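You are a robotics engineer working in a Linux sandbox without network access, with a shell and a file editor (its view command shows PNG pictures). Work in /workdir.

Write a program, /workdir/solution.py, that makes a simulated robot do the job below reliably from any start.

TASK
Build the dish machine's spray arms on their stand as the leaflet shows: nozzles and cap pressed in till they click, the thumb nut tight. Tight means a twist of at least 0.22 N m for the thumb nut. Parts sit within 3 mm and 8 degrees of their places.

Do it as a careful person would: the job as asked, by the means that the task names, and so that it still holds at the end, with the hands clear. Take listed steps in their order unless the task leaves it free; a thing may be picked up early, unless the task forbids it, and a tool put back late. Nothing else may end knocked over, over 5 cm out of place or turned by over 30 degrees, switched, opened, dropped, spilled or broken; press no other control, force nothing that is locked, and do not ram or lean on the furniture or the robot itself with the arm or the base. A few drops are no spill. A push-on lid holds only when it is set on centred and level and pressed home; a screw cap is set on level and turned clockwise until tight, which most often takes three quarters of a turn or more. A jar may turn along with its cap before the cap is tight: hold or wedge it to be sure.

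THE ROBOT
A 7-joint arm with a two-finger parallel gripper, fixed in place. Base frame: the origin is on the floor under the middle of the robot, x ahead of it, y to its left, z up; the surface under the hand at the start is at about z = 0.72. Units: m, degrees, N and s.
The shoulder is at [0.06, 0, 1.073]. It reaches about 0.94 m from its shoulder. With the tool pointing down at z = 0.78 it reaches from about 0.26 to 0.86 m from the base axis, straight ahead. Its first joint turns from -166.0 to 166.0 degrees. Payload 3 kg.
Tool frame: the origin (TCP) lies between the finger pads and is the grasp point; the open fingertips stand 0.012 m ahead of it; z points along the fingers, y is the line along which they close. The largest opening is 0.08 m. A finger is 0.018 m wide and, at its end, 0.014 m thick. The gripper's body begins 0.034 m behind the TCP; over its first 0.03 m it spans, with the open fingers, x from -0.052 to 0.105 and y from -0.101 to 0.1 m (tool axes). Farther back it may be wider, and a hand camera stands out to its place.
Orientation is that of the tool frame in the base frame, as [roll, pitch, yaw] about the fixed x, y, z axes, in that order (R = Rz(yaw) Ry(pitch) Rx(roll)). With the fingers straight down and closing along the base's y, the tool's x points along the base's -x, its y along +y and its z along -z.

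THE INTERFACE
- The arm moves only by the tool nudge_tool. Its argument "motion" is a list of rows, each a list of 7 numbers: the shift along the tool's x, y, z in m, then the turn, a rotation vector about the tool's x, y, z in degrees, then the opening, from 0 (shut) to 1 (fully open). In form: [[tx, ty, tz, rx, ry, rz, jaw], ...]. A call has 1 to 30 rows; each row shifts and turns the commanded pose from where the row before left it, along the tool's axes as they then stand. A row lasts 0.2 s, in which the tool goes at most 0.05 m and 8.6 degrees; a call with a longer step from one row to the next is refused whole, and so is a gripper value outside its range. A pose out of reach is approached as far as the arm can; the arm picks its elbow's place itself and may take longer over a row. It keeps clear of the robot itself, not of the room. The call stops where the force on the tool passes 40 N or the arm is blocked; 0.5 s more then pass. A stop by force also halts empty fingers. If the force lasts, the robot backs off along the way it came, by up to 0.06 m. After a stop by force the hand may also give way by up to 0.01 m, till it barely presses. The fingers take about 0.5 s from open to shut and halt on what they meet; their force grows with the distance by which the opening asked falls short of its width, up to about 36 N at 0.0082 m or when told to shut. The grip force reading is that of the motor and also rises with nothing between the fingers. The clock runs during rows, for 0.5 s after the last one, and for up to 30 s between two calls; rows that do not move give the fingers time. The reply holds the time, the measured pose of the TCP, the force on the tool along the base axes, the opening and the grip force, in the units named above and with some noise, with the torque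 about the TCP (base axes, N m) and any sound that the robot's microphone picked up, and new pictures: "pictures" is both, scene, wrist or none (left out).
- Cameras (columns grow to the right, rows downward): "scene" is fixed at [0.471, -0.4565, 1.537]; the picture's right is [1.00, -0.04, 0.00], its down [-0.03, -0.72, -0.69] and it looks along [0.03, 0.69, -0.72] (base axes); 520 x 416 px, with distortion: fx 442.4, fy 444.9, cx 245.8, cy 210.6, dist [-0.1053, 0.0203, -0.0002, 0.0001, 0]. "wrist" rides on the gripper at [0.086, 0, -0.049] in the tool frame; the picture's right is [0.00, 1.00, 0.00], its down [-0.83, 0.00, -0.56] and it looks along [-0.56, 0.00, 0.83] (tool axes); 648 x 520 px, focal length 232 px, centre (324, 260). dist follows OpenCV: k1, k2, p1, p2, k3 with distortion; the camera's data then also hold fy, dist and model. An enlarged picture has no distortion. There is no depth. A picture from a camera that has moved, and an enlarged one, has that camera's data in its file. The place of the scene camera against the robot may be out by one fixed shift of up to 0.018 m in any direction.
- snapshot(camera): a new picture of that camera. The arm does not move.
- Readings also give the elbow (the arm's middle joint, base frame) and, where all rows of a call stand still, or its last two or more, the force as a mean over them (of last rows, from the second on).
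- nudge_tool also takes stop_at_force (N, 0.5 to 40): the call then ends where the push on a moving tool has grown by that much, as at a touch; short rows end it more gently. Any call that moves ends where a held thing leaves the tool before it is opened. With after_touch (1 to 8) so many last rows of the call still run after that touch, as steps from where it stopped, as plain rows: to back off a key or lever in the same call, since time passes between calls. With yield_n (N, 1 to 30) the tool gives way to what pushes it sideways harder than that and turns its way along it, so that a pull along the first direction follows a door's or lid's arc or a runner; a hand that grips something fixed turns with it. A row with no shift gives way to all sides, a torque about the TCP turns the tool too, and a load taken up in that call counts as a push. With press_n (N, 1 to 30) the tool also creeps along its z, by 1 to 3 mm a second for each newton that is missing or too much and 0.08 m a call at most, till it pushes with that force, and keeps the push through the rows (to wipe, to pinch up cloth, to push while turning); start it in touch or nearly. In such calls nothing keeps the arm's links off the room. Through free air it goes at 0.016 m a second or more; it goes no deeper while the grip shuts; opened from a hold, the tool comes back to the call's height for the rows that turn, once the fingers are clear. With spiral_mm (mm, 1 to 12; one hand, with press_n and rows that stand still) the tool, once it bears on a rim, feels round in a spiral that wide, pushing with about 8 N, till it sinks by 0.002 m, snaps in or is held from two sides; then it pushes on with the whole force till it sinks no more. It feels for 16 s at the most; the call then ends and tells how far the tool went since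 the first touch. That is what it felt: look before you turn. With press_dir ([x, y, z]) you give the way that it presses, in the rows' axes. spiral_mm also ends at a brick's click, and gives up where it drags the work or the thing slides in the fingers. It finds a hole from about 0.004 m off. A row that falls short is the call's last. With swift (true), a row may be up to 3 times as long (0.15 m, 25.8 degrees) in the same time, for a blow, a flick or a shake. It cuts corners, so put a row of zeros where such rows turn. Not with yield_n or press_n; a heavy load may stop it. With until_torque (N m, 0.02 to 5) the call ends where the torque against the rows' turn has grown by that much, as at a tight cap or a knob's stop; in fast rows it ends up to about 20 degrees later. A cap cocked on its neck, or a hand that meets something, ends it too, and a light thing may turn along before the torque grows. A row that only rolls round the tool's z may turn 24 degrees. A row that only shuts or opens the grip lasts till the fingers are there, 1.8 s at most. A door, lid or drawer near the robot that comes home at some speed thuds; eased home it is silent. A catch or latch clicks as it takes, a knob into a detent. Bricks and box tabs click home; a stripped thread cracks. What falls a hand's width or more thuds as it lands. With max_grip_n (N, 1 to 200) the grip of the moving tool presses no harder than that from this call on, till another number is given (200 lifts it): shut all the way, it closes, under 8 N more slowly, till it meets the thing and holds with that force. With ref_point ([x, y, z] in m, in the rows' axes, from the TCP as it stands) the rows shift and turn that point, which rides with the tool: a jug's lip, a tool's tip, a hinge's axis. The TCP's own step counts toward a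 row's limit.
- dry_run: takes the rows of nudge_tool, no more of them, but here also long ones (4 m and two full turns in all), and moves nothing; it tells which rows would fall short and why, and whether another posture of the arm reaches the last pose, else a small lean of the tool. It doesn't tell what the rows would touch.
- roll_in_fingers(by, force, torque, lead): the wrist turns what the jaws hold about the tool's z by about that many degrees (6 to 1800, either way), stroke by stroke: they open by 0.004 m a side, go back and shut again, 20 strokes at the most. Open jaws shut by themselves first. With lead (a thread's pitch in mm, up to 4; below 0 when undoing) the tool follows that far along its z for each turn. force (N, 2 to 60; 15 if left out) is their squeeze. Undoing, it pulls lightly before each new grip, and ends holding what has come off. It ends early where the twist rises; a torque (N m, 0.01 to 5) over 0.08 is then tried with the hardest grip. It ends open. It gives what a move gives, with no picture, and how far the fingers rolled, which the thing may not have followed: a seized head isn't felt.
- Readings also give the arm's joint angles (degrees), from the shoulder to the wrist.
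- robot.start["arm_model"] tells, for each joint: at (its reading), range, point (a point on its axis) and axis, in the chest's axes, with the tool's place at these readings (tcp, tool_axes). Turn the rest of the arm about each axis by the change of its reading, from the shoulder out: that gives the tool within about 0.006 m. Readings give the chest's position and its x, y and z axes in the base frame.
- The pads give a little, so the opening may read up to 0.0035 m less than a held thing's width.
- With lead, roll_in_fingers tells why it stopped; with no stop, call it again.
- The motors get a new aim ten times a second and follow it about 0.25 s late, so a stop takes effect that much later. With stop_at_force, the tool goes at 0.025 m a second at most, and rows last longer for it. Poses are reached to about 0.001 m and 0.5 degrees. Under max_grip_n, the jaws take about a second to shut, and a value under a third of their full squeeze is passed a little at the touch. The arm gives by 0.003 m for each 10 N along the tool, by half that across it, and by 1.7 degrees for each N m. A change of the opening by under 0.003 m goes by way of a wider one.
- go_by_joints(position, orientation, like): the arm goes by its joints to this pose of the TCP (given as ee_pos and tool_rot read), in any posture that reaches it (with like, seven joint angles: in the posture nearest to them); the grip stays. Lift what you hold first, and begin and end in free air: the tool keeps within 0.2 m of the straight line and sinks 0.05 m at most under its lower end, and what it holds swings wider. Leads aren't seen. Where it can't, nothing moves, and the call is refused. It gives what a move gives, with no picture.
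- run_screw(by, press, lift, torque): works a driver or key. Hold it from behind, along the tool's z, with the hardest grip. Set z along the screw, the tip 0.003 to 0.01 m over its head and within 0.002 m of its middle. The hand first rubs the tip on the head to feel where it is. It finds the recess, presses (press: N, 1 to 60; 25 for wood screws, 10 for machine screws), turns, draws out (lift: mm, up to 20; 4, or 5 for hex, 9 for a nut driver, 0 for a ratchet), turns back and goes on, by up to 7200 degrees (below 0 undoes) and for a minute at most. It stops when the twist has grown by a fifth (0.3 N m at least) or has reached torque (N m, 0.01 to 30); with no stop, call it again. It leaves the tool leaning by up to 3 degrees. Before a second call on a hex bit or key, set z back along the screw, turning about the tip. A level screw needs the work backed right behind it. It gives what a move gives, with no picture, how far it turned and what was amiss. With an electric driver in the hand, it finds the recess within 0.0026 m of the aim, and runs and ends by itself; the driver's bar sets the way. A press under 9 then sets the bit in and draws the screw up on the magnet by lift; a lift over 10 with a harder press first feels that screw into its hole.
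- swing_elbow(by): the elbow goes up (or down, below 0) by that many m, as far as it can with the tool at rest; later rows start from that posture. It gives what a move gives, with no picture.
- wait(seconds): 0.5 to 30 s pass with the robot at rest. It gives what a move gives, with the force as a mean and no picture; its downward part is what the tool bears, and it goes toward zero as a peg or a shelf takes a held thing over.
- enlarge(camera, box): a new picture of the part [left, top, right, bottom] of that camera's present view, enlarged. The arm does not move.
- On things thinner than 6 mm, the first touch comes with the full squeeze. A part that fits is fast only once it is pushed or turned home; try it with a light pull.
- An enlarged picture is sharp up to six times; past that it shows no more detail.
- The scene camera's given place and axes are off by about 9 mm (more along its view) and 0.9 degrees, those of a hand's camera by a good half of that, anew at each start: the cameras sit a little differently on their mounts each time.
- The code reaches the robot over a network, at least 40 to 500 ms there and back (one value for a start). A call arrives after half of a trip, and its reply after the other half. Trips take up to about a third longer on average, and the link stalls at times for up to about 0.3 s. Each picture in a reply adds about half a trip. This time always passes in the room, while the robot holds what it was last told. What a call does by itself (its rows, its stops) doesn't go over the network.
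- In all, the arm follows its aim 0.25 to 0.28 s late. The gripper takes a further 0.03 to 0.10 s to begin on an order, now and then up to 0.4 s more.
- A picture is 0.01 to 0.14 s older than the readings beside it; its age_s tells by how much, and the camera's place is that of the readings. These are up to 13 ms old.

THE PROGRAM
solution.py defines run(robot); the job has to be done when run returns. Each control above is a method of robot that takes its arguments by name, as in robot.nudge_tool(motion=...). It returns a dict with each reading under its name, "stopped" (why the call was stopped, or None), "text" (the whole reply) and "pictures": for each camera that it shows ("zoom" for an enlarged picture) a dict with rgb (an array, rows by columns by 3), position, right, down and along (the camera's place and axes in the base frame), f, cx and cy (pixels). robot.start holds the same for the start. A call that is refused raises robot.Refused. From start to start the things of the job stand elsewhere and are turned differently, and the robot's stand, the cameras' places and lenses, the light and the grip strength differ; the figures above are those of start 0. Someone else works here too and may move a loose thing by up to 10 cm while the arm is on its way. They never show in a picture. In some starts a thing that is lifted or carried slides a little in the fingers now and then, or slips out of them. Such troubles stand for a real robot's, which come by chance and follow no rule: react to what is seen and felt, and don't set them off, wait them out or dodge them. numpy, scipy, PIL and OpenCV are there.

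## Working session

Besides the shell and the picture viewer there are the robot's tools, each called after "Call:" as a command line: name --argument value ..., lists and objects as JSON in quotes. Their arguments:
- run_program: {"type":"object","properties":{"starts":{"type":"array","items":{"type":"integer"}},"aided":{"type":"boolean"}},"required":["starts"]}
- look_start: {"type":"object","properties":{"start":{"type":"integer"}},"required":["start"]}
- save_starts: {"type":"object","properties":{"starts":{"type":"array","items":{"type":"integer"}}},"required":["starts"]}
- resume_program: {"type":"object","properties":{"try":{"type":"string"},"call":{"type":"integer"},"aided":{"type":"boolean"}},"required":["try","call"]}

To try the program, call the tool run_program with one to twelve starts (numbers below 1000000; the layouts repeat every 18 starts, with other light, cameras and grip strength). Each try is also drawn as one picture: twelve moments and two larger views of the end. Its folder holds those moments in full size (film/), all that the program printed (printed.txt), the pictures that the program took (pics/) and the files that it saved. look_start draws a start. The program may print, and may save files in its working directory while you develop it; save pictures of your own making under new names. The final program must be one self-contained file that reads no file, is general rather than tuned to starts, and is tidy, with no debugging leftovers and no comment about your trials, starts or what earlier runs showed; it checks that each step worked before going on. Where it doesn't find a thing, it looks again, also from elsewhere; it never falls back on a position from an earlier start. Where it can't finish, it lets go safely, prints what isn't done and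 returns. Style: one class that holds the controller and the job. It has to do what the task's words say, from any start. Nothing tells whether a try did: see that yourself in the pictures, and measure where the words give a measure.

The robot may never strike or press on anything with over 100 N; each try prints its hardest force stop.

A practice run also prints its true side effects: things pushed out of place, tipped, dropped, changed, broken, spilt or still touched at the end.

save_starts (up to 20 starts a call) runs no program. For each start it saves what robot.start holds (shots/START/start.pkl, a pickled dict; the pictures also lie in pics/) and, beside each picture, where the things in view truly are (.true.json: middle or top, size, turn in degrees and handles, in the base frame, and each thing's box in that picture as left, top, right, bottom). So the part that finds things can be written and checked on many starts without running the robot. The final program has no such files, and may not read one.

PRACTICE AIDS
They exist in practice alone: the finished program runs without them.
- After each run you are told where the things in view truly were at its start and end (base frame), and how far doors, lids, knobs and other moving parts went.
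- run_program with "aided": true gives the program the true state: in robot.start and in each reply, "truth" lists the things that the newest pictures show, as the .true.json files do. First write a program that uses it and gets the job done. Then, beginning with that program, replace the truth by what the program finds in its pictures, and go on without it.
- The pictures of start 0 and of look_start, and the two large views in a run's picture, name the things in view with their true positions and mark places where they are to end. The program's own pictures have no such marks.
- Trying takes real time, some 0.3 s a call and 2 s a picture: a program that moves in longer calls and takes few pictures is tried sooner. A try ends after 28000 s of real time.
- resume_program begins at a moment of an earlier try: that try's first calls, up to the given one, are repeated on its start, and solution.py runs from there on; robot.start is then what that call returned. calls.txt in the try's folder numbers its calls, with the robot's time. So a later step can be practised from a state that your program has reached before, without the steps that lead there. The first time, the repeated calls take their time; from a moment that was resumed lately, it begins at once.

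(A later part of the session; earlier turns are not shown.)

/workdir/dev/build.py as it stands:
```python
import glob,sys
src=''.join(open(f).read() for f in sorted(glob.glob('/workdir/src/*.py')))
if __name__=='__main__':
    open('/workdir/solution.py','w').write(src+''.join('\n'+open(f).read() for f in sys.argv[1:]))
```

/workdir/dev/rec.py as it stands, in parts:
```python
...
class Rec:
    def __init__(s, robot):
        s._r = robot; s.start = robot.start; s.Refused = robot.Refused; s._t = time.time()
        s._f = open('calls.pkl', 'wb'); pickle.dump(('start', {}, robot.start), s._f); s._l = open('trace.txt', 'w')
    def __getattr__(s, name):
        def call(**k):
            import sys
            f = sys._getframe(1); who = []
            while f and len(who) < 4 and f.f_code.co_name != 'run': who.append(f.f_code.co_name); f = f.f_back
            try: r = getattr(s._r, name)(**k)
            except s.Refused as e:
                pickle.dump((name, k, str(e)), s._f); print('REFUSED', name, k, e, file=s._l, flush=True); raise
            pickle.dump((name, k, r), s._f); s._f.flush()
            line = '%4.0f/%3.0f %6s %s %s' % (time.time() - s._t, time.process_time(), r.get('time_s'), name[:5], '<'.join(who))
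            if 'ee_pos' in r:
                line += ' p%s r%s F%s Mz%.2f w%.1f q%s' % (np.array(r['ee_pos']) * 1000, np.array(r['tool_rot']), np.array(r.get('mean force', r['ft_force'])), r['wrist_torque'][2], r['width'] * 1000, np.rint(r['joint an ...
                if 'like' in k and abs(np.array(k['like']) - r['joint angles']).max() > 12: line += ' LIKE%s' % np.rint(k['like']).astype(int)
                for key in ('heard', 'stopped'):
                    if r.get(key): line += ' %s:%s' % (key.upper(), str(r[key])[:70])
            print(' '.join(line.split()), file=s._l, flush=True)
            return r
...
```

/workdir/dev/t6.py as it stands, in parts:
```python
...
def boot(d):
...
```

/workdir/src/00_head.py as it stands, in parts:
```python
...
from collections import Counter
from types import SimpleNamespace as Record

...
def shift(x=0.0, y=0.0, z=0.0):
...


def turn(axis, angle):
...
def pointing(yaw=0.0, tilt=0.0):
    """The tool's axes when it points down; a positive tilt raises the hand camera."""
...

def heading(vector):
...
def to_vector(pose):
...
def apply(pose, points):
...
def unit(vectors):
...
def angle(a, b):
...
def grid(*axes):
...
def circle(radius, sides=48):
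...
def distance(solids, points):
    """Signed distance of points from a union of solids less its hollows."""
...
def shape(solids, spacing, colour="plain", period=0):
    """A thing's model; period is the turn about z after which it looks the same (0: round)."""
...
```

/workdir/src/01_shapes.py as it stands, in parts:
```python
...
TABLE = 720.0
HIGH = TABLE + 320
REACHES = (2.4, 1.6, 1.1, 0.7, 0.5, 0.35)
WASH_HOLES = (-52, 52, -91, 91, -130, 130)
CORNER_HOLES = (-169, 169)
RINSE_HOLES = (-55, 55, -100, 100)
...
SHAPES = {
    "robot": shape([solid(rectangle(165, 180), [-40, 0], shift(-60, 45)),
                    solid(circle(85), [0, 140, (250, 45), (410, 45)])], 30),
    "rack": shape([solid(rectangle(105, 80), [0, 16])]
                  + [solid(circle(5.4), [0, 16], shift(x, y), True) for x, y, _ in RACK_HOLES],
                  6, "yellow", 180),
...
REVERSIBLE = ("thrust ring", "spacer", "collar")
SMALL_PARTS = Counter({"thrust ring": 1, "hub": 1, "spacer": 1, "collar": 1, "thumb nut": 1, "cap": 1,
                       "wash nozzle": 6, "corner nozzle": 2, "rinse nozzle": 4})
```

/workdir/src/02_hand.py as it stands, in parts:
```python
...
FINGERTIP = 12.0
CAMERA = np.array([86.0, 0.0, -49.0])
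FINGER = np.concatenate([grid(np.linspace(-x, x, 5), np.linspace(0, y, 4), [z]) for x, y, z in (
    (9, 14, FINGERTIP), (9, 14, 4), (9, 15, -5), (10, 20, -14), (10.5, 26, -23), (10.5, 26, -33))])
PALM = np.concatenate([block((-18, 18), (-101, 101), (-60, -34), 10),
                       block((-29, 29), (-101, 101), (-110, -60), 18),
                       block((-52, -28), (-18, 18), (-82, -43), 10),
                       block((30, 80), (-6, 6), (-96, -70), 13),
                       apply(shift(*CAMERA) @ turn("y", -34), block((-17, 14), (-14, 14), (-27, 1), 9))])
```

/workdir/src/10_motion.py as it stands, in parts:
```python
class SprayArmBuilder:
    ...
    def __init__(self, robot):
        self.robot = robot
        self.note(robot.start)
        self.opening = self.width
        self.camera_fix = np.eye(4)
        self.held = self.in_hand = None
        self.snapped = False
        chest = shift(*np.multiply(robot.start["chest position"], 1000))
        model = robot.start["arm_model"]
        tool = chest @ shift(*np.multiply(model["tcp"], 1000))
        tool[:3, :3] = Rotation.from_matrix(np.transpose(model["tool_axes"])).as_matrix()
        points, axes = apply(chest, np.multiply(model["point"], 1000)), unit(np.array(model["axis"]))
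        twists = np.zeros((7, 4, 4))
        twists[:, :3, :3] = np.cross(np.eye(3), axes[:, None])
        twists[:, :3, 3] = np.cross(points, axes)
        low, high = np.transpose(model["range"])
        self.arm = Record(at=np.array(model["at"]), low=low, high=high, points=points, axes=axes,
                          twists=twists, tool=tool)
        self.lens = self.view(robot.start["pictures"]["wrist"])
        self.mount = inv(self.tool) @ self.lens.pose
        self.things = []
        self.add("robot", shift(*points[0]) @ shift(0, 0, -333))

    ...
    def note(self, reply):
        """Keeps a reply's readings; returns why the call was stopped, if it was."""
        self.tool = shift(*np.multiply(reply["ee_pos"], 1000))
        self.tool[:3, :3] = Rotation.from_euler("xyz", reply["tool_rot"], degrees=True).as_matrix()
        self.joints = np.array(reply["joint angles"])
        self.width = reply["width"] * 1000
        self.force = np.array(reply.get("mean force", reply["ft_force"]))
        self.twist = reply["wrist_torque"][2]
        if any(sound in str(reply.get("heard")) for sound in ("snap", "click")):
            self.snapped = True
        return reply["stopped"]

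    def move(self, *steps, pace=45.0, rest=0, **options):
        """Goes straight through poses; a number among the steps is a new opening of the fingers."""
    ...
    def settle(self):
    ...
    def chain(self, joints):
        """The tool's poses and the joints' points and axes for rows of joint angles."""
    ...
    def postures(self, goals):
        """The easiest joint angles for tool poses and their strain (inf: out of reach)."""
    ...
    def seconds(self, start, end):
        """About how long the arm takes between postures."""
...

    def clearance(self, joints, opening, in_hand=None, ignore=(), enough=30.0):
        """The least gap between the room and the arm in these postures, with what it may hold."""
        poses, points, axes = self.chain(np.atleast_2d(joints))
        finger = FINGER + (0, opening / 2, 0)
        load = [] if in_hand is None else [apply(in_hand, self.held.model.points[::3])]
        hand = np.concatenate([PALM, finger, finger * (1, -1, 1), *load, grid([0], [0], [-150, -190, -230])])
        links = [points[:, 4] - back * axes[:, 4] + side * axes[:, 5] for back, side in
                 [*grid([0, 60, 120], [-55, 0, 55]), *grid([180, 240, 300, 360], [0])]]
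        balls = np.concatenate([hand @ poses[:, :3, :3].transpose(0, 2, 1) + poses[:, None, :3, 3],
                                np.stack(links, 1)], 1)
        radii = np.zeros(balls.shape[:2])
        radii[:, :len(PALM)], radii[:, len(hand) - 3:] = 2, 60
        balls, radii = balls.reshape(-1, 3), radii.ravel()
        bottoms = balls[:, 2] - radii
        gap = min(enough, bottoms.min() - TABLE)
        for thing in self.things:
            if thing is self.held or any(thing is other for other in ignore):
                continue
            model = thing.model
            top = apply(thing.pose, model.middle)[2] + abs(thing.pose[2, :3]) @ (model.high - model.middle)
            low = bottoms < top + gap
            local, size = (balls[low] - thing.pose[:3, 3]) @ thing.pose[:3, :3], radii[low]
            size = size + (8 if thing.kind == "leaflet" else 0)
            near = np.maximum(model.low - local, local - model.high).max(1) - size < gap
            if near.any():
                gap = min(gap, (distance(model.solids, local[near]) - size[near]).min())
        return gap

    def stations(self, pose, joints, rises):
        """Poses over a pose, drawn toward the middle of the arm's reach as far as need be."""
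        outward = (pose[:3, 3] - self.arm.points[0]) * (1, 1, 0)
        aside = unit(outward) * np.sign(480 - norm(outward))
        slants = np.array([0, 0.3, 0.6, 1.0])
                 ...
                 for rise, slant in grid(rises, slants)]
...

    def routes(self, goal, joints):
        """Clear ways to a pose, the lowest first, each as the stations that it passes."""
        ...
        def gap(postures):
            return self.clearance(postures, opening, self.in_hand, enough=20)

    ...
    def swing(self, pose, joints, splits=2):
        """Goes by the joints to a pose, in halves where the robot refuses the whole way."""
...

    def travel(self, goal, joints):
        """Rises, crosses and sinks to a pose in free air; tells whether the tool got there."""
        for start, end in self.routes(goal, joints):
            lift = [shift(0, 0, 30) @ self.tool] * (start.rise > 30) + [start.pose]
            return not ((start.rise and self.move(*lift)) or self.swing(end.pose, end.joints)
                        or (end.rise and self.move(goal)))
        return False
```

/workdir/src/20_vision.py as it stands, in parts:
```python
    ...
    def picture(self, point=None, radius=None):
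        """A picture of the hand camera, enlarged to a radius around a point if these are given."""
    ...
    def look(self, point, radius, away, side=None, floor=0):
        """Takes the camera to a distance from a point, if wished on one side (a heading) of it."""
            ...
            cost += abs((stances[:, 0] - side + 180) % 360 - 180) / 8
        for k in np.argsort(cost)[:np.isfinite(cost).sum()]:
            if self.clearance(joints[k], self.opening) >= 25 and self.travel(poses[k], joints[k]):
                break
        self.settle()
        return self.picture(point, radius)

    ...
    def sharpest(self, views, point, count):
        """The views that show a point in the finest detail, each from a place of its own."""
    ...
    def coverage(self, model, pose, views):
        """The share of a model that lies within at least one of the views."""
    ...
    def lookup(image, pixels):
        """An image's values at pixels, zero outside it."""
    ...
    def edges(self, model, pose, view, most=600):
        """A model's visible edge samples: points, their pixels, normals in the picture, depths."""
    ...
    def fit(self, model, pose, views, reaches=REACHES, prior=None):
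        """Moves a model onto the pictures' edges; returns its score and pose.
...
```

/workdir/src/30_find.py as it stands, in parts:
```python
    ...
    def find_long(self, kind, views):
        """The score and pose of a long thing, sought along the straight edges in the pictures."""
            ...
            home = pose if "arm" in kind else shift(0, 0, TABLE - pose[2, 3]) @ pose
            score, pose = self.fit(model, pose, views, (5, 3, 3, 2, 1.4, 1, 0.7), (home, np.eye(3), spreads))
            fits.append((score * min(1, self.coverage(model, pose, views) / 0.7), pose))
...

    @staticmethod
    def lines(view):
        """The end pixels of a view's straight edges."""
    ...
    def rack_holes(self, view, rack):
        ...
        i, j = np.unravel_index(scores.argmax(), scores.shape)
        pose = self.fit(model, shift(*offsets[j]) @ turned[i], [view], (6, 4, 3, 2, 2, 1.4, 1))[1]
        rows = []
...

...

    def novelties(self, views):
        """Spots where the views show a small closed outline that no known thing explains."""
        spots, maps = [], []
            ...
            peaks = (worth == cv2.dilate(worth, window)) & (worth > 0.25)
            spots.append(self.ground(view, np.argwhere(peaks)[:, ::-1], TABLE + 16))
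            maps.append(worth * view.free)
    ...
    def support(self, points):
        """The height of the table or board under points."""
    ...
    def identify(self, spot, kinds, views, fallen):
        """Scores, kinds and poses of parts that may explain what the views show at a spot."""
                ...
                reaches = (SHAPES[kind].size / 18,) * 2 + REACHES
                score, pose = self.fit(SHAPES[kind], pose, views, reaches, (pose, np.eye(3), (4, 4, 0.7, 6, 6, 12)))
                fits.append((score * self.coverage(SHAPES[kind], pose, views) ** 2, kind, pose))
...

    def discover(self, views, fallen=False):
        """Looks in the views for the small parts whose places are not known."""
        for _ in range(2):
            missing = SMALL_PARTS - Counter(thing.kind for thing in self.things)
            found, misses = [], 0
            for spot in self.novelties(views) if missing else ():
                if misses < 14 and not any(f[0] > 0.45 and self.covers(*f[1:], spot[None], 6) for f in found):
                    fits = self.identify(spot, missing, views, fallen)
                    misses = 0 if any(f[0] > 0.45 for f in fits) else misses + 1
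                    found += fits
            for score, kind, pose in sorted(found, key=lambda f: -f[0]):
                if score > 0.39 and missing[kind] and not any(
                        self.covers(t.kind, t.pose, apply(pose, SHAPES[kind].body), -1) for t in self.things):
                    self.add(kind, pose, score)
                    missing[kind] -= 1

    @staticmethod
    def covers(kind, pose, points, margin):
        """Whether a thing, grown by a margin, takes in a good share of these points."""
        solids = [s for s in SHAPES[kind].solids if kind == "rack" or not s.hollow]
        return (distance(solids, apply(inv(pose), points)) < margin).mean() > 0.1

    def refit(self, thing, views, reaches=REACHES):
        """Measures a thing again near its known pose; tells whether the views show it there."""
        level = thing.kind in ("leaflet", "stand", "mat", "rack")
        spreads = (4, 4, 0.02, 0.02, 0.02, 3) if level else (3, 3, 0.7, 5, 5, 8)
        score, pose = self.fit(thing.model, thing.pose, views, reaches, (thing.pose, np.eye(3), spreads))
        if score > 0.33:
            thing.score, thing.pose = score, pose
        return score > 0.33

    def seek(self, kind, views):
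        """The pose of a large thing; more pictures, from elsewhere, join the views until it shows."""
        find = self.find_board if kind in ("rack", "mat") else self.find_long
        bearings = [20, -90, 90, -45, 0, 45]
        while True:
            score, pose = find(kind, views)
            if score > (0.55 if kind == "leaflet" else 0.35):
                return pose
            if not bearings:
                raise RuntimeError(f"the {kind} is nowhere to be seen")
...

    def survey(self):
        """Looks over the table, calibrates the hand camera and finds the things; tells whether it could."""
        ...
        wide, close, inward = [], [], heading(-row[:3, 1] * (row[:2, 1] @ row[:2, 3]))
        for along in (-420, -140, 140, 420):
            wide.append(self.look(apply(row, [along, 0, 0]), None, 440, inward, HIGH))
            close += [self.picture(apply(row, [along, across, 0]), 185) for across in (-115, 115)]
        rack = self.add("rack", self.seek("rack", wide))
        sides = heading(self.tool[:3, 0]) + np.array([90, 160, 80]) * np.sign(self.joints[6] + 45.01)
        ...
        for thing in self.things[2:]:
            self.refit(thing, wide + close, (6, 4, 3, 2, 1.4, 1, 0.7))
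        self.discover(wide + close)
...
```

```bash
cd /workdir && python3 - <<'E'
p='src/10_motion.py'; s=open(p).read()
a=s.index("    def clearance"); b=s.index("    def stations")
s=s[:a]+'''    def gaps(self, points, enough, radii=0.0, ignore=()):
        """How far balls are from the table and the things on it, as far as that is under enough."""
        radii = np.broadcast_to(radii, len(points))
        bottoms = points[:, 2] - radii
        gaps = np.minimum(enough, bottoms - TABLE)
        for thing in self.things:
            if any(thing is other for other in ignore):
                continue
            model = thing.model
            top = apply(thing.pose, model.middle)[2] + abs(thing.pose[2, :3]) @ (model.high - model.middle)
            low = np.flatnonzero(bottoms < top + enough)
            local = (points[low] - thing.pose[:3, 3]) @ thing.pose[:3, :3]
            size = radii[low] + (8 if thing.kind == "leaflet" else 0)
            near = np.maximum(model.low - local, local - model.high).max(1) - size < enough
            if near.any():
                gaps[low[near]] = np.minimum(gaps[low[near]], distance(model.solids, local[near]) - size[near])
        return gaps

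    def clearance(self, joints, opening, enough, part=None, shifts=((0, 0, 0),)):
        """The least gap between the room and the arm in these postures, shifted in these ways.

        A part that is named does not count; otherwise what the hand holds counts as the arm's.
        """
        poses, points, axes = self.chain(np.atleast_2d(joints))
        finger = FINGER + (0, opening / 2, 0)
        load = [apply(self.in_hand, self.held.model.points[::3])] if self.held and not part else []
        hand = np.concatenate([PALM, finger, finger * (1, -1, 1), *load, grid([0], [0], [-150, -190, -230])])
        links = [points[:, 4] - back * axes[:, 4] + side * axes[:, 5] for back, side in
                 [*grid([0, 60, 120], [-55, 0, 55]), *grid([180, 240, 300, 360], [0])]]
        balls = np.concatenate([hand @ poses[:, :3, :3].transpose(0, 2, 1) + poses[:, None, :3, 3],
                                np.stack(links, 1)], 1)
        balls = np.concatenate([balls + offset for offset in shifts])
        radii = np.zeros(balls.shape[:2])
        radii[:, :len(PALM)], radii[:, len(hand) - 3:] = 2, 60
        return self.gaps(balls.reshape(-1, 3), enough, radii.ravel(), (part, self.held)).min()

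'''+s[b:]
s=s.replace("self.clearance(postures, opening, self.in_hand, enough=20)","self.clearance(postures, opening, 20)")
s=s.replace('''        if any(sound in str(reply.get("heard")) for sound in ("snap", "click")):
            self.snapped = True
''','''        self.clicked |= any(sound in str(reply.get("heard")) for sound in ("snap", "click"))
''')
s=s.replace('''        self.robot = robot
        self.note''','''        self.robot = robot
        self.clicked = False
        self.note''').replace("        self.snapped = False\n","")
a=s.index("    def travel")
s=s[:a]+'''    def travel(self, goal, joints):
        """Rises, crosses and sinks to a pose in free air and rests there; tells whether it got there."""
        way = to_vector(inv(self.tool) @ goal)
        if norm(way[:3]) > 15 or norm(way[3:]) > 12:
            start, end = next(self.routes(goal, joints), (None, None))
            if not start:
                return False
            lift = [shift(0, 0, 30) @ self.tool] * (start.rise > 30) + [start.pose]
            if (start.rise and self.move(*lift)) or self.swing(end.pose, end.joints):
                return False
        return not self.move(goal, rest=2) and norm((self.tool - goal)[:3, 3]) < 4

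'''
open(p,'w').write(s)

p='src/20_vision.py'; s=open(p).read()
s=s.replace('''        for k in np.argsort(cost)[:np.isfinite(cost).sum()]:
            if self.clearance(joints[k], self.opening) >= 25 and self.travel(poses[k], joints[k]):
                break
        self.settle()
''','''        free = (k for k in np.argsort(cost) if cost[k] < np.inf and self.clearance(joints[k], 80, 25) >= 25)
        any(self.travel(poses[k], joints[k]) for k in islice(free, 3))
''')
s=s.replace('''    @staticmethod
    def project(view''','''    def hidden(self, points, eye, part):
        """Which of the points lie behind other things than a part, as seen from an eye."""
        probes = points[:, None] + unit(eye - points)[:, None] * np.arange(2, 120, 3)[:, None]
        return (self.gaps(probes.reshape(-1, 3), 1, ignore=(part,)).reshape(len(points), -1) < 0.1).any(1)

    def unhidden(self, view, thing):
        """A view less the spots where other things hide this one's edges."""
        points, pixels, _, depths = self.edges(thing.model, thing.pose, view)
        free, seen = np.uint8(view.free), np.flatnonzero(self.lookup(view.free, pixels))
        for k in seen[self.hidden(points[seen], view.pose[:3, 3], thing)] if len(seen) else ():
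            cv2.circle(free, tuple(map(int, pixels[k])), int(1 + 1.8 * view.f / depths[k]), 0, -1)
        return Record(**{**vars(view), "free": free > 0})

    @staticmethod
    def project(view''')
open(p,'w').write(s)

p='src/00_head.py'; s=open(p).read()
s=s.replace('from types import','from itertools import islice\nfrom types import')
open(p,'w').write(s)

p='src/30_find.py'; s=open(p).read()
s=s.replace('''    def novelties(self, views):
        """Spots where''','''    def novelties(self, views, height):
        """Spots at a height where''').replace("[:, ::-1], TABLE + 16))","[:, ::-1], TABLE + height))")
a=s.index("    def discover"); b=s.index("    def seek")
s=s[:a]+'''    def discover(self, views, fallen=False):
        """Looks in the views for the small parts whose places are not known."""
        for height in (16, 72, 19):
            missing = SMALL_PARTS - Counter(thing.kind for thing in self.things)
            kinds = [kind for kind in missing if SHAPES[kind].high[2] > height - 10]
            found, misses = [], 0
            for spot in self.novelties(views, height) if kinds else ():
                if misses < 14 and not any(f[0] > 0.45 and self.covers(*f[1:], spot[None], 6) for f in found):
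                    fits = self.identify(spot, kinds, views, fallen)
                    misses = 0 if any(f[0] > 0.45 for f in fits) else misses + 1
                    found += fits
            for score, kind, pose in sorted(found, key=lambda f: -f[0]):
                if score > 0.39 and missing[kind] and self.vacant(kind, pose):
                    self.add(kind, self.rested(kind, pose), score)
                    missing[kind] -= 1

    @staticmethod
    def covers(kind, pose, points, margin):
        """Whether a thing, grown by a margin, takes in a good share of these points."""
        solids = [s for s in SHAPES[kind].solids if kind not in SMALL_PARTS or not s.hollow]
        return (distance(solids, apply(inv(pose), points)) < margin).mean() > 0.1

    def vacant(self, kind, pose, part=None):
        """Whether no known thing, but for a part, is in the way of one of this kind at a pose."""
        body = apply(pose, SHAPES[kind].body)
        return not any(self.covers(t.kind, t.pose, body, -1) for t in self.things if t is not part)

    def rested(self, kind, pose):
        """A small part's measured pose, set on what bears it, and level if it is nearly so."""
        model = SHAPES[kind]
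        middle = apply(pose, model.middle)
        if kind in REVERSIBLE and pose[2, 2] < 0:
            pose = pose @ turn("x", 180)
        downhill, tilt = turn("z", heading(pose[:3, 2])), angle(pose[:3, 2], UP)
        spin = heading((inv(downhill @ turn("y", tilt)) @ pose)[:3, 0]) if model.period else 0
        if abs((tilt + 45) % 90 - 45) < (9 if model.size < 40 else 5):
            tilt = 90 * round(tilt / 90)
        pose = shift(*middle) @ downhill @ turn("y", tilt) @ turn("z", spin) @ shift(*-model.middle)
        points = apply(pose, model.points)
        return shift(0, 0, np.clip((self.support(points) - points[:, 2]).max(), -3, 3)) @ pose

    def refit(self, thing, views, spreads, reaches=REACHES):
        """Measures a thing again near its known pose; tells whether the views show it there."""
        views = [self.unhidden(view, thing) for view in views]
        score, pose = self.fit(thing.model, thing.pose, views, reaches, (thing.pose, np.eye(3), spreads))
        thing.score = score
        if score > SEEN:
            thing.pose = pose
        return score > SEEN

    def examine(self, part, view):
        """Measures a loose part in a close view, whichever way it lies; tells whether it is there."""
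        if part.kind not in SMALL_PARTS:
            return self.refit(part, [view], (3, 3, 0.3, 2, 2, 2), WIDE_REACHES + REACHES[-2:])
        fits = self.identify(apply(part.pose, part.model.middle), [part.kind], [view], True)
        fits.append((*self.fit(part.model, part.pose, [view], REACHES, (part.pose, np.eye(3), LOOSE)),))
        for *_, pose in sorted(fits, key=lambda f: -f[0]):
            if self.vacant(part.kind, pose, part):
                part.pose = self.rested(part.kind, pose)
                break
        level = abs((angle(part.pose[:3, 2], UP) + 45) % 90 - 45) < 1
        there = self.refit(part, [view], (3, 3, 0.02, 0.1, 0.1, 10) if level else (3, 3, 0.2, 4, 4, 10))
        part.pose = self.rested(part.kind, part.pose)
        return there

'''+s[b:]
s=s.replace("(pose, np.eye(3), (4, 4, 0.7, 6, 6, 12))","(pose, np.eye(3), LOOSE)")
s=s.replace("(5, 3, 3, 2, 1.4, 1, 0.7)","WIDE_REACHES").replace("(6, 4, 3, 2, 2, 1.4, 1)","WIDE_REACHES")
s=s.replace('''            self.refit(thing, wide + close, (6, 4, 3, 2, 1.4, 1, 0.7))''','''            self.refit(thing, wide + close, LOOSE if "arm" in thing.kind else LEVEL, WIDE_REACHES)''')
s=s.replace('''        for along in (-420, -140, 140, 420):
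            wide.append(self.look(apply(row, [along, 0, 0]), None, 440, inward, HIGH))
            close += [self.picture(apply(row, [along, across, 0]), 185) for across in (-115, 115)]
''','''        self.lookouts = apply(row, grid([-420, -140, 140, 420], [0], [0]))
        for point in self.lookouts:
            wide.append(self.look(point, None, 440, inward, HIGH))
            close += [self.picture(point + across * row[:3, 1], 185) for across in (-115, 115)]
''')
s+='''    def loose(self, kind):
        return [thing for thing in self.things if thing.kind == kind and not thing.fitted]

    def lose(self, part):
        """Forgets where a part is, but for the spot where a search for it should begin."""
        self.things = [thing for thing in self.things if thing is not part]
        self.last_seen = np.r_[part.pose[:2, 3], TABLE]
        self.held = None

    def search(self, kind):
        """Looks for a part of this kind, first where one was lost and then all over the table."""
        points = sorted(self.lookouts, key=lambda point: norm(point - self.last_seen))
        for point in [self.last_seen, *points]:
            if self.loose(kind):
                return
            wide, close = [], []
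            for side in heading(-point) + np.array([-40, 40]):
                wide.append(self.look(point, None, 340, side))
                close += [self.picture(point + across * self.tool[:3, 1], 160) for across in (-90, 90)]
            for thing in self.things:
                if thing.kind in SMALL_PARTS and not thing.fitted and self.coverage(thing.model, thing.pose, close) == 1:
                    if self.refit(thing, self.sharpest(close, thing.pose[:3, 3], 2), LOOSE):
                        thing.pose = self.rested(thing.kind, thing.pose)
                    else:
                        self.lose(thing)
            if kind not in SMALL_PARTS:
                score, pose = self.find_long(kind, wide)
                if score > 0.42 and self.vacant(kind, pose):
                    self.refit(self.add(kind, pose), wide + close, LOOSE, WIDE_REACHES)
            self.discover(wide + close, True)
        if not self.loose(kind):
            raise RuntimeError(f"no {kind} is to be seen")

'''
open(p,'w').write(s)

p='src/01_shapes.py'; s=open(p).read()
s=s.replace('REACHES = (2.4, 1.6, 1.1, 0.7, 0.5, 0.35)\n','''UP = np.array([0.0, 0.0, 1.0])
REACHES = (2.4, 1.6, 1.1, 0.7, 0.5, 0.35)
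WIDE_REACHES = (6, 4, 3, 2, 1.4, 1, 0.7)
LOOSE = (4, 4, 0.7, 6, 6, 12)
LEVEL = (4, 4, 0.005, 0.005, 0.005, 3)
SEEN = 0.3
''')
open(p,'w').write(s)
E
cat > src/03_steps.py <<'E'
def grip(width, x, height, depth, tilt, cost):
    """A hold with the fingertips a depth beyond a point of the part; pose is the tool's in its frame."""
    return Record(width=width, cost=cost, pose=shift(x, 0, height) @ pointing(0, tilt) @ shift(0, 0, depth - FINGERTIP))


def grips(width, lowest, waist=None, places=(0,)):
    """Holds from above that reach down to a height of the part, and from all round on its waist."""
    holds = [grip(width, x, lowest + rise + 4 * np.cos(np.radians(tilt)) + 9 * abs(np.sin(np.radians(tilt))), 4, tilt,
                  abs(x) / 10 + 2 * rise + abs(tilt) / 4)
             for x, rise, tilt in grid(places, [0, 2], range(-30, 31, 10))]
    slants = grid([5, 2.5, 0.5], [40, 45, 50, 65, 90, 115, 135, 155], [-1, 1]) if waist else ()
    return holds + [grip(width, 0, waist, depth, side * tilt, 20 - depth + tilt / 10) for depth, tilt, side in slants]


def step(kind, base, seat, drop, pressed=False):
    """A part goes on a base at a seat; it may be let go a drop above it, or has to be pressed in."""
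    return Record(kind=kind, base=base, seat=seat, drop=drop, pressed=pressed,
                  depth=SHAPES[base].high[2] - seat[2, 3])


GRIPS = {
    "thrust ring": grips(44, 1.5), "hub": grips(24, 54, 52), "wash arm": grips(30, 4, places=(-41, 41)),
    "wash nozzle": grips(18.9, 10.5, 14), "corner nozzle": grips(18.9, 10.5, 14), "spacer": grips(35.8, 11, 15),
    "rinse arm": grips(44, 8) + grips(22, 4, places=(-41, 41)), "collar": grips(37.8, 1.5),
    "thumb nut": grips(35.4, 4, 11), "rinse nozzle": grips(15.9, 10.5, 14), "cap": grips(19, 3, 7),
}
LEAFLET = [
    step("thrust ring", "stand", shift(0, 0, 15), 78),
    step("hub", "stand", shift(0, 0, 25), 35),
    step("wash arm", "stand", shift(0, 0, 35), 4),
    *[step("wash nozzle", "wash arm", shift(x, 0, 11), 5, True) for x in WASH_HOLES],
    *[step("corner nozzle", "wash arm", shift(x, 0, 11), 5, True) for x in CORNER_HOLES],
    step("spacer", "stand", shift(0, 0, 55), 32),
    step("rinse arm", "stand", shift(0, 0, 79) @ turn("z", 90), 5),
    step("collar", "stand", shift(0, 0, 95), 3),
    step("thumb nut", "stand", shift(0, 0, 113), 5),
    *[step("rinse nozzle", "rinse arm", shift(x, 0, 7), 5, True) for x in RINSE_HOLES],
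    step("cap", "stand", shift(0, 0, 122.5), 3, True),
]


E
cat > src/40_plan.py <<'E'
    # ---- Planning holds ----

    def cheapest(self, options, judge):
        """The cheapest option whose tool pose the arm reaches; judge tells an option's further cost."""
        options = [option for option in options if option.pose[2, 2] < -0.4]
        if not options:
            return None
        for option, joints, strain in zip(options, *self.postures(np.array([o.pose for o in options]))):
            option.joints = joints
            option.cost += strain + self.seconds(self.joints, joints) / 2
        best = Record(cost=np.inf)
        for option in sorted(options, key=lambda o: o.cost):
            if option.cost < best.cost - 0.5:
                option.cost += judge(option)
                best = min(best, option, key=lambda o: o.cost)
        return best if best.cost < np.inf else None

    @staticmethod
    def spins(part):
        """The turns about its axis that leave a part as it is."""
        return [turn("z", a) for a in range(0, 360, part.model.period or 15)]

    def picking(self, part, pose, onward):
        """The best way to take a part at a pose; onward plans what is to follow with a grip."""
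        followers = {}

        def judge(option):
            width, across = option.grip.width, option.pose[:3, 1]
            option.back = unit(UP - across * across[2])
            if self.clearance(option.joints, width, 1, part) < 0.7:
                return np.inf
            costs = {}
            for opening in (width + 14, width + 9, width + 5):
                if self.clearance(option.joints, opening, 1, part) >= 0.7:
                    gap = self.clearance(option.joints, opening, 7, part, np.outer([6, 18, 34, HOVER], option.back))
                    costs[opening] = 40 / gap + 40 / (opening - width) - 8.5 if gap > 1 else np.inf
                    if gap > 6:
                        break
            if min(costs.values(), default=np.inf) == np.inf:
                return np.inf
            option.opening = min(costs, key=costs.get)
            if id(option.grip) not in followers:
                followers[id(option.grip)] = onward(option.grip)
            option.onward = followers[id(option.grip)]
            if not option.onward:
                return np.inf
            eye = apply(option.pose, CAMERA) + HOVER * option.back
            hidden = self.hidden(apply(pose, part.model.body[:20]), eye, part).mean()
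            return costs[option.opening] + option.onward.risk + 10 * hidden

        options = [Record(part=part, grip=grip, cost=grip.cost, pose=pose @ spin @ grip.pose)
                   for grip in GRIPS[part.kind] for spin in self.spins(part)]
        return self.cheapest([option for option in options if abs(option.pose[2, 1]) < 0.5
                              and apply(option.pose, PALM)[:, 2].min() > TABLE + 2], judge)

    def seat(self, step):
        return self.thing(step.base).pose @ step.seat

    def placing(self, step, part, grip):
        """The best way to bring a part to its seat with a grip, and how high above it to let go."""
        seat = self.seat(step)

        def judge(option):
            def gap(*lifts):
                return self.clearance(option.joints, grip.width + 8, 7, part, np.outer(lifts, UP))

            option.lift, spare = step.drop, gap(step.drop) - 1
            while spare > 0.2 and option.lift > 0:
                option.lift = max(option.lift - spare, 0)
                spare = gap(option.lift) - 1
            room = gap(*option.lift + np.array([6, 20, 40])) if spare > -0.1 else 0
            if room < 2:
                return np.inf
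            eye = apply(option.pose, CAMERA) + (step.depth + 15) * UP
            hidden = self.hidden(apply(seat, grid([-8, 8], [-8, 8], [step.depth + 1])), eye, part).mean()
            option.risk = 40 / room - 5.7 + 20 * hidden
            return option.risk

        return self.cheapest([Record(spin=spin, cost=0.0, pose=seat @ spin @ grip.pose)
                              for spin in self.spins(part)], judge)

    def laying(self, step, part, grip):
        """The best way to lay a part on the rack or the mat so that it can be taken anew and fitted."""
        model, usable = part.model, {}

        def lying(spot, attitude):
            pose = attitude @ shift(*-model.middle)
            return shift(*spot - UP * apply(pose, model.points)[:, 2].min()) @ pose

        def judge(option):
            if (self.clearance(option.joints, grip.width + 8, 1, part) < 0.7
                    or self.clearance(option.joints, grip.width + 8, 7, part, np.outer([8, 25], UP)) < 6):
                return np.inf
            key = option.rest.tobytes()
            if key not in usable:
                usable[key] = self.picking(part, option.rest, lambda other: self.placing(step, part, other))
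            return 0 if usable[key] else np.inf

        spots = np.concatenate([apply(board.pose, grid([-52, 0, 52], [-26, 26], [board.model.high[2]]))
                                for board in (self.thing("rack"), self.thing("mat"))])
        others = [apply(t.pose, t.model.points)[:, :2] for t in self.things if t.kind in GRIPS and t is not part]
        room = norm(spots[:, None, :2] - np.concatenate(others), axis=2).min(1)
        options = []
        for spot in spots[np.argsort(-room)[:2]]:
            for yaw, tilt, spin in grid(range(0, 360, 30), [0, 90, 110], [0, 180]):
                rest = lying(spot, turn("z", yaw) @ turn("y", min(tilt, 90)))
                pose = lying(spot + 0.5 * UP, turn("z", yaw) @ turn("y", tilt)) @ turn("z", spin) @ grip.pose
                options.append(Record(rest=rest, pose=pose, cost=tilt / 10, risk=0.0))
        return self.cheapest(options, judge)

    def plan(self, step, parts):
        """The best way to take one of the parts: straight to its seat, or else to a better place first."""
        for onward in (self.placing, self.laying):
            plans = [self.picking(part, part.pose, partial(onward, step, part)) for part in parts]
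            if any(plans):
                return min(filter(None, plans), key=lambda plan: plan.cost)
        return None

E
cat > src/50_job.py <<'E'
    # ---- The job ----

    def holding(self):
        """Whether the part is still between the fingers; if it has slipped out, it counts as lost."""
        if self.held:
            self.held.pose = self.tool @ self.in_hand
            if self.width < self.grip_width - 5:
                self.lose(self.held)
        return bool(self.held)

    def lower(self, goal, pace=4.0):
        """Goes to a pose with care, and stops at a firm touch; tells whether the tool got there."""
        for _ in range(3):
            stopped = self.move(goal, pace=pace, stop_at_force=7)
            if not stopped or norm(self.force) > 4:
                break
        return norm((self.tool - goal)[:3, 3]) < 2

    def let_go(self, rise):
        """Opens the fingers a little, once they press no more, and rises."""
        ease = shift(*self.force * (0.15, 0.15, 0.3)) @ self.tool
        self.held = None
        self.move(ease, ease, min(self.grip_width + 8, 80))
        self.move(shift(0, 0, rise) @ self.tool, pace=15, rest=1)

    def fetch(self, step):
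        """Tries to take a part for a step; one that lies badly is only laid down anew."""
        self.search(step.kind)
        plan = self.plan(step, self.loose(step.kind))
        part = plan.part if plan else self.loose(step.kind)[0]
        for _ in range(3):
            if not plan:
                return self.lose(part)
            hover = shift(*HOVER * plan.back) @ plan.pose
            self.opening = max(self.opening, plan.opening)
            if not self.travel(hover, plan.joints):
                return None
            view = self.picture(apply(part.pose, part.model.middle), min(0.7 * part.model.size + 10, 110))
            plan = self.examine(part, view) and self.plan(step, [part])
            if plan and norm(to_vector(inv(hover) @ shift(*HOVER * plan.back) @ plan.pose)) < 12:
                break
        else:
            return None
        self.opening = plan.opening
        self.move(shift(*HOVER * plan.back) @ plan.pose, shift(*28 * plan.back) @ plan.pose)
        self.lower(plan.pose)
        if norm((self.tool - plan.pose)[:3, 3]) < 3:
            self.move(0)
        self.grip_width = plan.grip.width
        if self.opening or abs(self.width + 0.7 - self.grip_width) > 3:
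            return self.let_go(40)
        self.held, self.in_hand = part, inv(self.tool) @ plan.pose @ inv(plan.grip.pose)
        self.in_hand[1, 3] = 0
        self.plumb = self.tool[:3, :3].T
        self.move(shift(0, 0, 25) @ self.tool, pace=9)
        return None

    def set_down(self, step):
        """Lays the held part on the rack or the mat."""
        part = self.held
        plan = self.laying(step, part, Record(pose=inv(self.in_hand), width=self.grip_width))
        if plan and self.travel(shift(0, 0, 20) @ plan.pose, plan.joints) and self.holding():
            self.lower(plan.pose, 2)
            part.pose = plan.rest
            self.let_go(40)

    def measure_held(self, view):
        """Finds how the part sits in the fingers; tells whether the view shows it."""
        part, view = self.held, Record(**{**vars(view), "free": np.ones_like(view.free)})
        prior = part.pose, self.tool[:3, :3] @ self.plumb, (1.5, 1.5, 0.05, 3, 3, 3)
        part.score, pose = self.fit(part.model, part.pose, [view], REACHES, prior)
        if part.score > SEEN:
            part.pose, self.in_hand = pose, inv(self.tool) @ pose
        return part.score > SEEN

    def line_up(self, step):
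        """Takes the held part over its seat, by pictures that show both; returns the way to place it."""
        part, base = self.held, self.thing(step.base)
        over = shift(0, 0, step.depth + (15 if part.model.size < 40 else 30))
        for _ in range(4):
            plan = self.placing(step, part, Record(pose=inv(self.in_hand), width=self.grip_width))
            if not plan:
                return self.set_down(step)
            arrived = self.travel(over @ plan.pose, plan.joints)
            if not self.holding() or not arrived:
                return None
            view = self.picture(apply(self.seat(step), (step.depth + 12) * UP), min(0.6 * part.model.size + 15, 90))
            seen = self.measure_held(view), self.refit(base, [view], (1, 1, 0.005, 0.005, 0.005, 0.2))
            aim = self.seat(step) @ plan.spin @ inv(self.in_hand)
            change, plan.pose = to_vector(inv(plan.pose) @ aim), aim
            if all(seen) and norm(change[:3]) < 2.5 and norm(change[3:]) < 4:
                return plan
        return None

    def insert(self, step, plan, feel):
        """Lowers the held part to its seat, if wished feeling for the way in; tells whether it is in."""
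        goal = shift(0, 0, plan.lift) @ plan.pose
        mouth = shift(0, 0, step.depth + 3) @ plan.pose
        self.move(mouth, pace=15)
        if norm((self.tool - mouth)[:2, 3]) > 0.4:
            self.move(mouth)
        self.clicked = False
        if step.pressed and not plan.lift:
            self.move(rest=10, press_n=14)
        else:
            self.lower(goal, 2 if step.depth < 20 else 4)
        if feel and self.tool[2, 3] > goal[2, 3] + 3:
            self.move(rest=5, press_n=12, spiral_mm=4)
            if self.tool[2, 3] > goal[2, 3] + 3:
                self.lower(shift(0, 0, goal[2, 3] - self.tool[2, 3]) @ self.tool)
        if self.clicked or self.tool[2, 3] < goal[2, 3] + 3:
            return True
        self.move(shift(0, 0, mouth[2, 3] + 10 - self.tool[2, 3]) @ self.tool, pace=15)
        return False

    def press_home(self, step, part):
        """Presses on a part that stands in its seat, with the shut fingers, until it clicks."""
        plan = self.placing(step, part, grip(0, 0, part.model.high[2], 0, 0, 0))
        if plan and self.travel(shift(0, 0, step.depth + 12) @ plan.pose, plan.joints):
            self.move(0, shift(0, 0, step.depth + 2) @ plan.pose)
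            for force in (14, 22):
                if not self.clicked and self.tool[2, 3] > plan.pose[2, 3] - 3:
                    self.move(rest=8, press_n=force)
            self.move(shift(0, 0, 25) @ self.tool, 40)

    def seated(self, step, part, seat):
        """Whether pictures show a part at its seat; its pose is then brought up to date."""
        middle, radius = apply(seat, part.model.middle), min(0.7 * part.model.size + 10, 130)
        for side in (None, 60, -60):
            view = (self.picture(middle, radius) if side is None else
                    self.look(middle, radius, 200, heading(self.tool[:3, 0]) + side))
            part.pose = seat
            if self.refit(part, [view], (0.3, 0.3, 2, 1, 1, 4), (5, 3.5) + REACHES):
                error = to_vector(inv(seat) @ part.pose)
                part.pose = seat @ turn("z", error[5])
                if norm(error[:3]) < 2 and norm(error[3:5 + (part.model.period > 30)]) < 6:
                    return True
        return False

    def put(self, step, feel):
        """Tries to fit the held part; tells whether it is fitted."""
        part = self.held
        plan = self.line_up(step)
        if not (plan and self.insert(step, plan, feel)):
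            return False
        part.pose = self.seat(step)
        self.let_go(30)
        if step.pressed and not self.clicked:
            self.press_home(step, part)
        part.fitted = self.seated(step, part, self.seat(step)) or (step.pressed and self.clicked)
        return part.fitted

    def tighten(self):
        pass

    def do(self, step):
        """Does one step of the leaflet."""
        puts = 0
        for _ in range(14):
            if not self.holding():
                self.fetch(step)
            elif self.put(step, puts > 0):
                return
            else:
                puts += 1
        raise RuntimeError(f"the {step.kind} could not be fitted")

    def build(self, steps=LEAFLET):
        if not (self.survey() or self.survey()):
            raise RuntimeError("the hand camera could not be calibrated")
        self.last_seen = self.lookouts.mean(0)
        for step in steps:
            self.do(step)
            if step.kind == "thumb nut":
                self.tighten()

E
sed -i 's/^from itertools import islice/from functools import partial\nfrom itertools import islice/' src/00_head.py
sed -i 's/^SEEN = 0.3/SEEN = 0.3\nHOVER = 50/' src/01_shapes.py
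cat >> dev/rec.py <<'E'

class Dbg(SprayArmBuilder):
    """logs decisions, saves overlays and state for resuming"""
    def log(s, *a): print('   #', *a, file=s.robot._l, flush=True)
    def shot(s, tag, view, things):
        im = view.rgb[..., ::-1].copy()
        for t, c in zip(things, ((255, 0, 255), (0, 255, 255))):
            for p in s.edges(t.model, t.pose, view)[1]:
                if s.lookup(view.free, p) or t is s.held: cv2.circle(im, tuple(np.rint(np.clip(p, -1e4, 1e4) * 8).astype(int)), 8, c, -1, cv2.LINE_AA, 3)
        cv2.imwrite('o%03d_%s_%s.jpg' % (s.robot._n, tag, things[0].kind.replace(' ', '')), im)
    def refit(s, thing, views, spreads, reaches=REACHES):
        before = thing.pose; r = super().refit(thing, views, spreads, reaches); m = thing.model.middle
        import sys; who = sys._getframe(1).f_code.co_name
        s.log('refit', who, thing.kind, '%.2f' % thing.score, 'at', apply(thing.pose, m), 'd', apply(thing.pose, m) - apply(before, m), to_vector(thing.pose @ inv(before))[3:], 'tilt %.0f' % angle(thing.pose[:3, 2], UP))
        if len(views) == 1: s.shot(who, s.unhidden(views[0], thing), [thing] + [s.held] * bool(s.held))
        return r
    def measure_held(s, view):
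        before = s.in_hand; r = super().measure_held(view); m = s.held.model.middle
        s.log('held', s.held.kind, '%.2f' % s.held.score, 'd', apply(s.in_hand, m) - apply(before, m), to_vector(s.in_hand @ inv(before))[3:]); return r
    def plan(s, step, parts):
        t = time.process_time(); p = super().plan(step, parts)
        s.log('plan', step.kind, '%.1fs' % (time.process_time() - t), *(('cost %.1f grip %.1f risk %.1f open %.0f tilt %.0f lift' % (p.cost, p.grip.cost, p.onward.risk, p.opening - p.grip.width, angle(-p.pose[:3, 2], UP)), round(getattr(p.onward, 'lift', -1), 1), p.pose[:3, 3]) if p else ('NONE',))); return p
    def lose(s, part): s.log('LOSE', part.kind, part.pose[:3, 3]); super().lose(part)
    def add(s, kind, pose, score=1.0):
        s.log('add', kind, '%.2f' % score, apply(pose, SHAPES[kind].middle), 'tilt %.0f' % angle(pose[:3, 2], UP)); return super().add(kind, pose, score)
    def insert(s, step, plan, feel):
        s.log('aim', plan.pose[:3, 3], 'lift %.1f' % plan.lift); r = super().insert(step, plan, feel)
        s.log('insert', step.kind, 'OK' if r else 'FAILED', s.clicked, s.tool[:3, 3] - plan.pose[:3, 3], s.force); return r
    def seated(s, step, part, seat):
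        r = super().seated(step, part, seat)
        if not r: s.log('NOT SEATED', step.kind)
        return r
    def travel(s, goal, joints):
        r = super().travel(goal, joints)
        if not r: s.log('TRAVEL FAILED', goal[:3, 3])
        return r
    def do(s, step):
        k = [x is step for x in LEAFLET].index(True); s.log('STEP', k, step.kind, 'call', s.robot._n)
        pickle.dump(dict(fix=s.camera_fix, lookouts=s.lookouts, things=[(t.kind, t.pose, t.fitted) for t in s.things], call=s.robot._n, opening=s.opening), open('state%02d.pkl' % k, 'wb'))
        super().do(step)
E
python3 - <<'E'
p='/workdir/dev/rec.py'; s=open(p).read()
s=s.replace("s._t = time.time()\n","s._t = time.time(); s._n = 0\n").replace("pickle.dump((name, k, r), s._f); s._f.flush()","pickle.dump((name, k, r), s._f); s._f.flush(); s._n += 1")
s=s.replace("line = '%4.0f/%3.0f %6s %s %s' % (time","line = '%d %4.0f/%.0f %6s %s %s' % (s._n, time")
s=s.replace("while f and len(who) < 4 and f.f_code.co_name != 'run': who.append(f.f_code.co_name); f = f.f_back","while f and len(who) < 2 and f.f_code.co_name not in ('run', 'do'):\n                if f.f_code.co_name not in who + ['move', 'swing', 'picture', '<genexpr>']: who.append(f.f_code.co_name)\n                f = f.f_back")
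open(p,'w').write(s)
E
cat > dev/x3.py <<'E'
def run(robot):
    import traceback
    robot=Rec(robot); b=Dbg(robot)
    try: b.build(LEAFLET[:5])
    except Exception: print(traceback.format_exc(),file=robot._l,flush=True)
    print(' '*3000)
E
cat > dev/t10.py <<'E'
__name__='x'; exec(open('/workdir/dev/t6.py').read())
for d in sys.argv[1:]:
    b,V,C=boot(d); f='/workdir/tmp/disc_%s.pkl'%d
    if os.path.exists(f): [b.add(*x) for x in pickle.load(open(f,'rb'))]
    else: b.discover(V); pickle.dump([(t.kind,t.pose) for t in b.things if t.kind in SMALL_PARTS],open(f,'wb'))
    out=[]
    for st in LEAFLET:
        for _ in range(2):
            t=time.time(); p=b.plan(st,b.loose(st.kind))
            if not p: out.append(st.kind+' NONE'); part=(b.loose(st.kind) or [b.add(st.kind,np.eye(4))])[0]; break
            part=p.part; out.append('%s c%.0f r%.0f o%.0f t%.0f/%.0f l%.0f %.0fs'%(st.kind[:3]+st.kind[-1],p.cost,p.onward.risk,p.opening-p.grip.width,angle(-p.pose[:3,2],UP),angle(-p.onward.pose[:3,2],UP),getattr(p.onward,'lift',-1),time.time()-t))
            if hasattr(p.onward,'rest'): part.pose=p.onward.rest
            else: b.joints=p.onward.joints; break
        part.pose=b.seat(st); part.fitted=True
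    print(d,' | '.join(out),flush=True)
E
python3 dev/t10.py 014_start26 013_start14 > tmp/a.txt & python3 dev/t10.py 013_start{15,0}; wait; cat tmp/a.txt
```

```text
013_start15 thrg c2 r0 o14 t12/0 l72 0s | hubb c1 r0 o14 t0/0 l9 0s | wasm c12 r0 o14 t11/10 l1 0s | wase c1 r0 o14 t0/0 l0 3s | wase c1 r0 o14 t0/0 l0 2s | wase c1 r0 o14 t0/0 l0 2s | wase c1 r0 o14 t0/0 l0 1s | wase c3 r0 o14 t10/10 l0 1s | wash nozzle NONE | core c0 r0 o14 t0/0 l0 1s | core c1 r0 o14 t0/0 l0 0s | spar c1 r0 o14 t0/0 l22 0s | rinm c1 r0 o14 t4/0 l1 0s | colr c1 r0 o14 t0/0 l0 0s | thut c1 r0 o14 t0/0 l0 0s | rine c1 r0 o14 t0/0 l0 1s | rine c1 r0 o14 t0/0 l0 1s | rine c1 r0 o14 t0/0 l0 1s | rine c1 r0 o14 t0/0 l0 0s | capp c6 r0 o14 t0/0 l3 1s
013_start0 thrg c1 r0 o14 t0/0 l72 0s | hubb c1 r0 o14 t0/0 l9 0s | wasm c8 r0 o14 t10/10 l3 0s | wase c1 r0 o14 t0/0 l0 2s | wase c1 r0 o14 t0/0 l0 2s | wase c1 r0 o14 t0/0 l0 2s | wase c4 r0 o14 t10/10 l0 1s | wase c6 r0 o14 t20/20 l0 1s | wase c23 r0 o14 t25/25 l-1 1s | wase c24 r0 o14 t40/50 l5 0s | core c1 r0 o14 t0/0 l0 1s | core c1 r0 o14 t0/0 l0 0s | spar c1 r0 o14 t0/0 l22 0s | rinm c1 r0 o14 t2/0 l1 0s | colr c1 r0 o14 t0/0 l0 0s | thut c1 r0 o14 t0/0 l0 0s | rine c1 r0 o14 t0/0 l0 1s | rine c1 r0 o14 t0/0 l0 1s | rine c1 r0 o14 t0/0 l0 1s | rine c25 r0 o14 t0/0 l-1 1s | rine c25 r0 o14 t50/40 l2 0s | capp c11 r0 o14 t10/10 l3 2s
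014_start26 thrg c2 r0 o14 t0/0 l72 0s | hubb c2 r0 o14 t11/0 l9 0s | wasm c10 r0 o14 t10/10 l3 0s | wase c1 r0 o14 t0/0 l0 3s | wase c1 r0 o14 t0/0 l0 2s | wase c1 r0 o14 t0/0 l0 2s | wase c1 r0 o14 t0/0 l0 2s | wase c1 r0 o14 t0/0 l0 1s | wase c4 r0 o14 t10/10 l0 1s | core c1 r0 o14 t0/0 l0 1s | core c1 r0 o14 t0/0 l0 0s | spar c1 r0 o14 t0/0 l22 0s | rinm c4 r0 o9 t9/0 l1 0s | colr c2 r0 o14 t21/0 l0 0s | thut c1 r0 o14 t0/0 l0 0s | rine c1 r0 o14 t0/0 l0 1s | rine c1 r0 o14 t0/0 l0 1s | rine c1 r0 o14 t0/0 l0 1s | rine c4 r0 o14 t10/10 l1 1s | capp c6 r0 o14 t0/0 l3 1s
013_start14 thrg c1 r0 o14 t0/0 l72 0s | hubb c1 r0 o14 t0/0 l9 0s | wasm c8 r0 o14 t11/10 l3 0s | wase c1 r0 o14 t0/0 l0 2s | wase c1 r0 o14 t0/0 l0 1s | wase c1 r0 o14 t0/0 l0 1s | wase c4 r0 o14 t10/10 l0 1s | wase c4 r0 o14 t10/10 l0 1s | wase c25 r0 o14 t25/25 l-1 1s | wase c30 r0 o14 t25/65 l4 0s | core c27 r0 o9 t50/40 l4 1s | core c32 r0 o14 t25/45 l-1 2s | core c25 r0 o14 t50/40 l4 0s | spar c1 r0 o14 t0/0 l22 0s | rinm c1 r0 o14 t5/0 l1 0s | colr c0 r0 o14 t0/0 l0 0s | thut c1 r0 o14 t0/0 l0 0s | rine c1 r0 o14 t0/0 l0 1s | rine c1 r0 o14 t0/0 l0 1s | rine c2 r0 o14 t0/0 l0 1s | rine c6 r0 o14 t10/10 l1 1s | capp c5 r0 o14 t0/0 l3 1s
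```

```bash
cd /workdir && python3 - <<'E'
p='src/03_steps.py'; s=open(p).read()
a=s.index("def grip("); b=s.index("def step(")
s='''def grip(width, at, depth, cost):
    """A hold: the tool's pose in a part's frame, with the fingertips a depth beyond the pose at."""
    return Record(width=width, cost=cost, pose=at @ shift(0, 0, depth - FINGERTIP))


def top_grips(width, lowest, places=(0,)):
    """Holds from above that reach down to a height of the part."""
    holds = []
    for x, rise, tilt in grid(places, [0, 2], range(-30, 31, 10)):
        height = lowest + rise + abs(turn("y", tilt)[2, :3]) @ (9, 0, 4)
        holds.append(grip(width, shift(x, 0, height) @ pointing(0, tilt), 4, abs(x) / 10 + 2 * rise + abs(tilt) / 4))
    return holds


def side_grips(width, waist, length):
    """Holds for a part that has fallen over: from all round on its waist, and by its two ends."""
    holds = [grip(width, shift(0, 0, waist) @ pointing(0, side * tilt), depth, 20 - depth + tilt / 10)
             for depth, tilt, side in grid([5, 2.5, 0.5], [40, 45, 50, 65, 90, 115, 135, 155], [-1, 1])]
    return holds + [grip(length, shift(0, 0, length / 2) @ turn("y", 90) @ turn("z", a), 5, 32)
                    for a in (90, -90) if length < 60]


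'''+s[b:]
a=s.index("GRIPS = {"); b=s.index("LEAFLET = [")
s=s[:a]+'''GRIPS = {
    "thrust ring": top_grips(44, 1.5),
    "hub": top_grips(24, 54) + side_grips(24, 52, 69),
    "wash arm": top_grips(30, 4, (-41, 41)),
    "wash nozzle": top_grips(18.9, 10.5) + side_grips(18.9, 14, 24),
    "corner nozzle": top_grips(18.9, 10.5) + side_grips(18.9, 14, 24),
    "spacer": top_grips(35.8, 11) + side_grips(35.8, 15, 24),
    "rinse arm": top_grips(44, 8) + top_grips(22, 4, (-41, 41)),
    "collar": top_grips(37.8, 1.5),
    "thumb nut": top_grips(35.4, 4) + side_grips(35.4, 11, 16),
    "rinse nozzle": top_grips(15.9, 10.5) + side_grips(15.9, 14, 24),
    "cap": top_grips(19, 3) + side_grips(19, 7, 17),
}
'''+s[b:]
open(p,'w').write(s)
p='src/50_job.py'; s=open(p).read()
s=s.replace("grip(0, 0, part.model.high[2], 0, 0, 0)","grip(0, shift(0, 0, part.model.high[2]) @ pointing(), 0, 0)").replace("step.pressed and not plan.lift:","step.pressed and plan.lift < 1:")
open(p,'w').write(s)
E
python3 dev/t10.py 013_start15 | cut -c 230-400; python3 dev/build.py dev/rec.py dev/x3.py
```

```text
10/10 l0 1s | wash nozzle NONE | core c0 r0 o14 t0/0 l0 1s | core c1 r0 o14 t0/0 l0 0s | spar c1 r0 o14 t0/0 l22 0s | rinm c1 r0 o14 t4/0 l1 0s | colr c1 r0 o14 t0/0 l0 0s
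```

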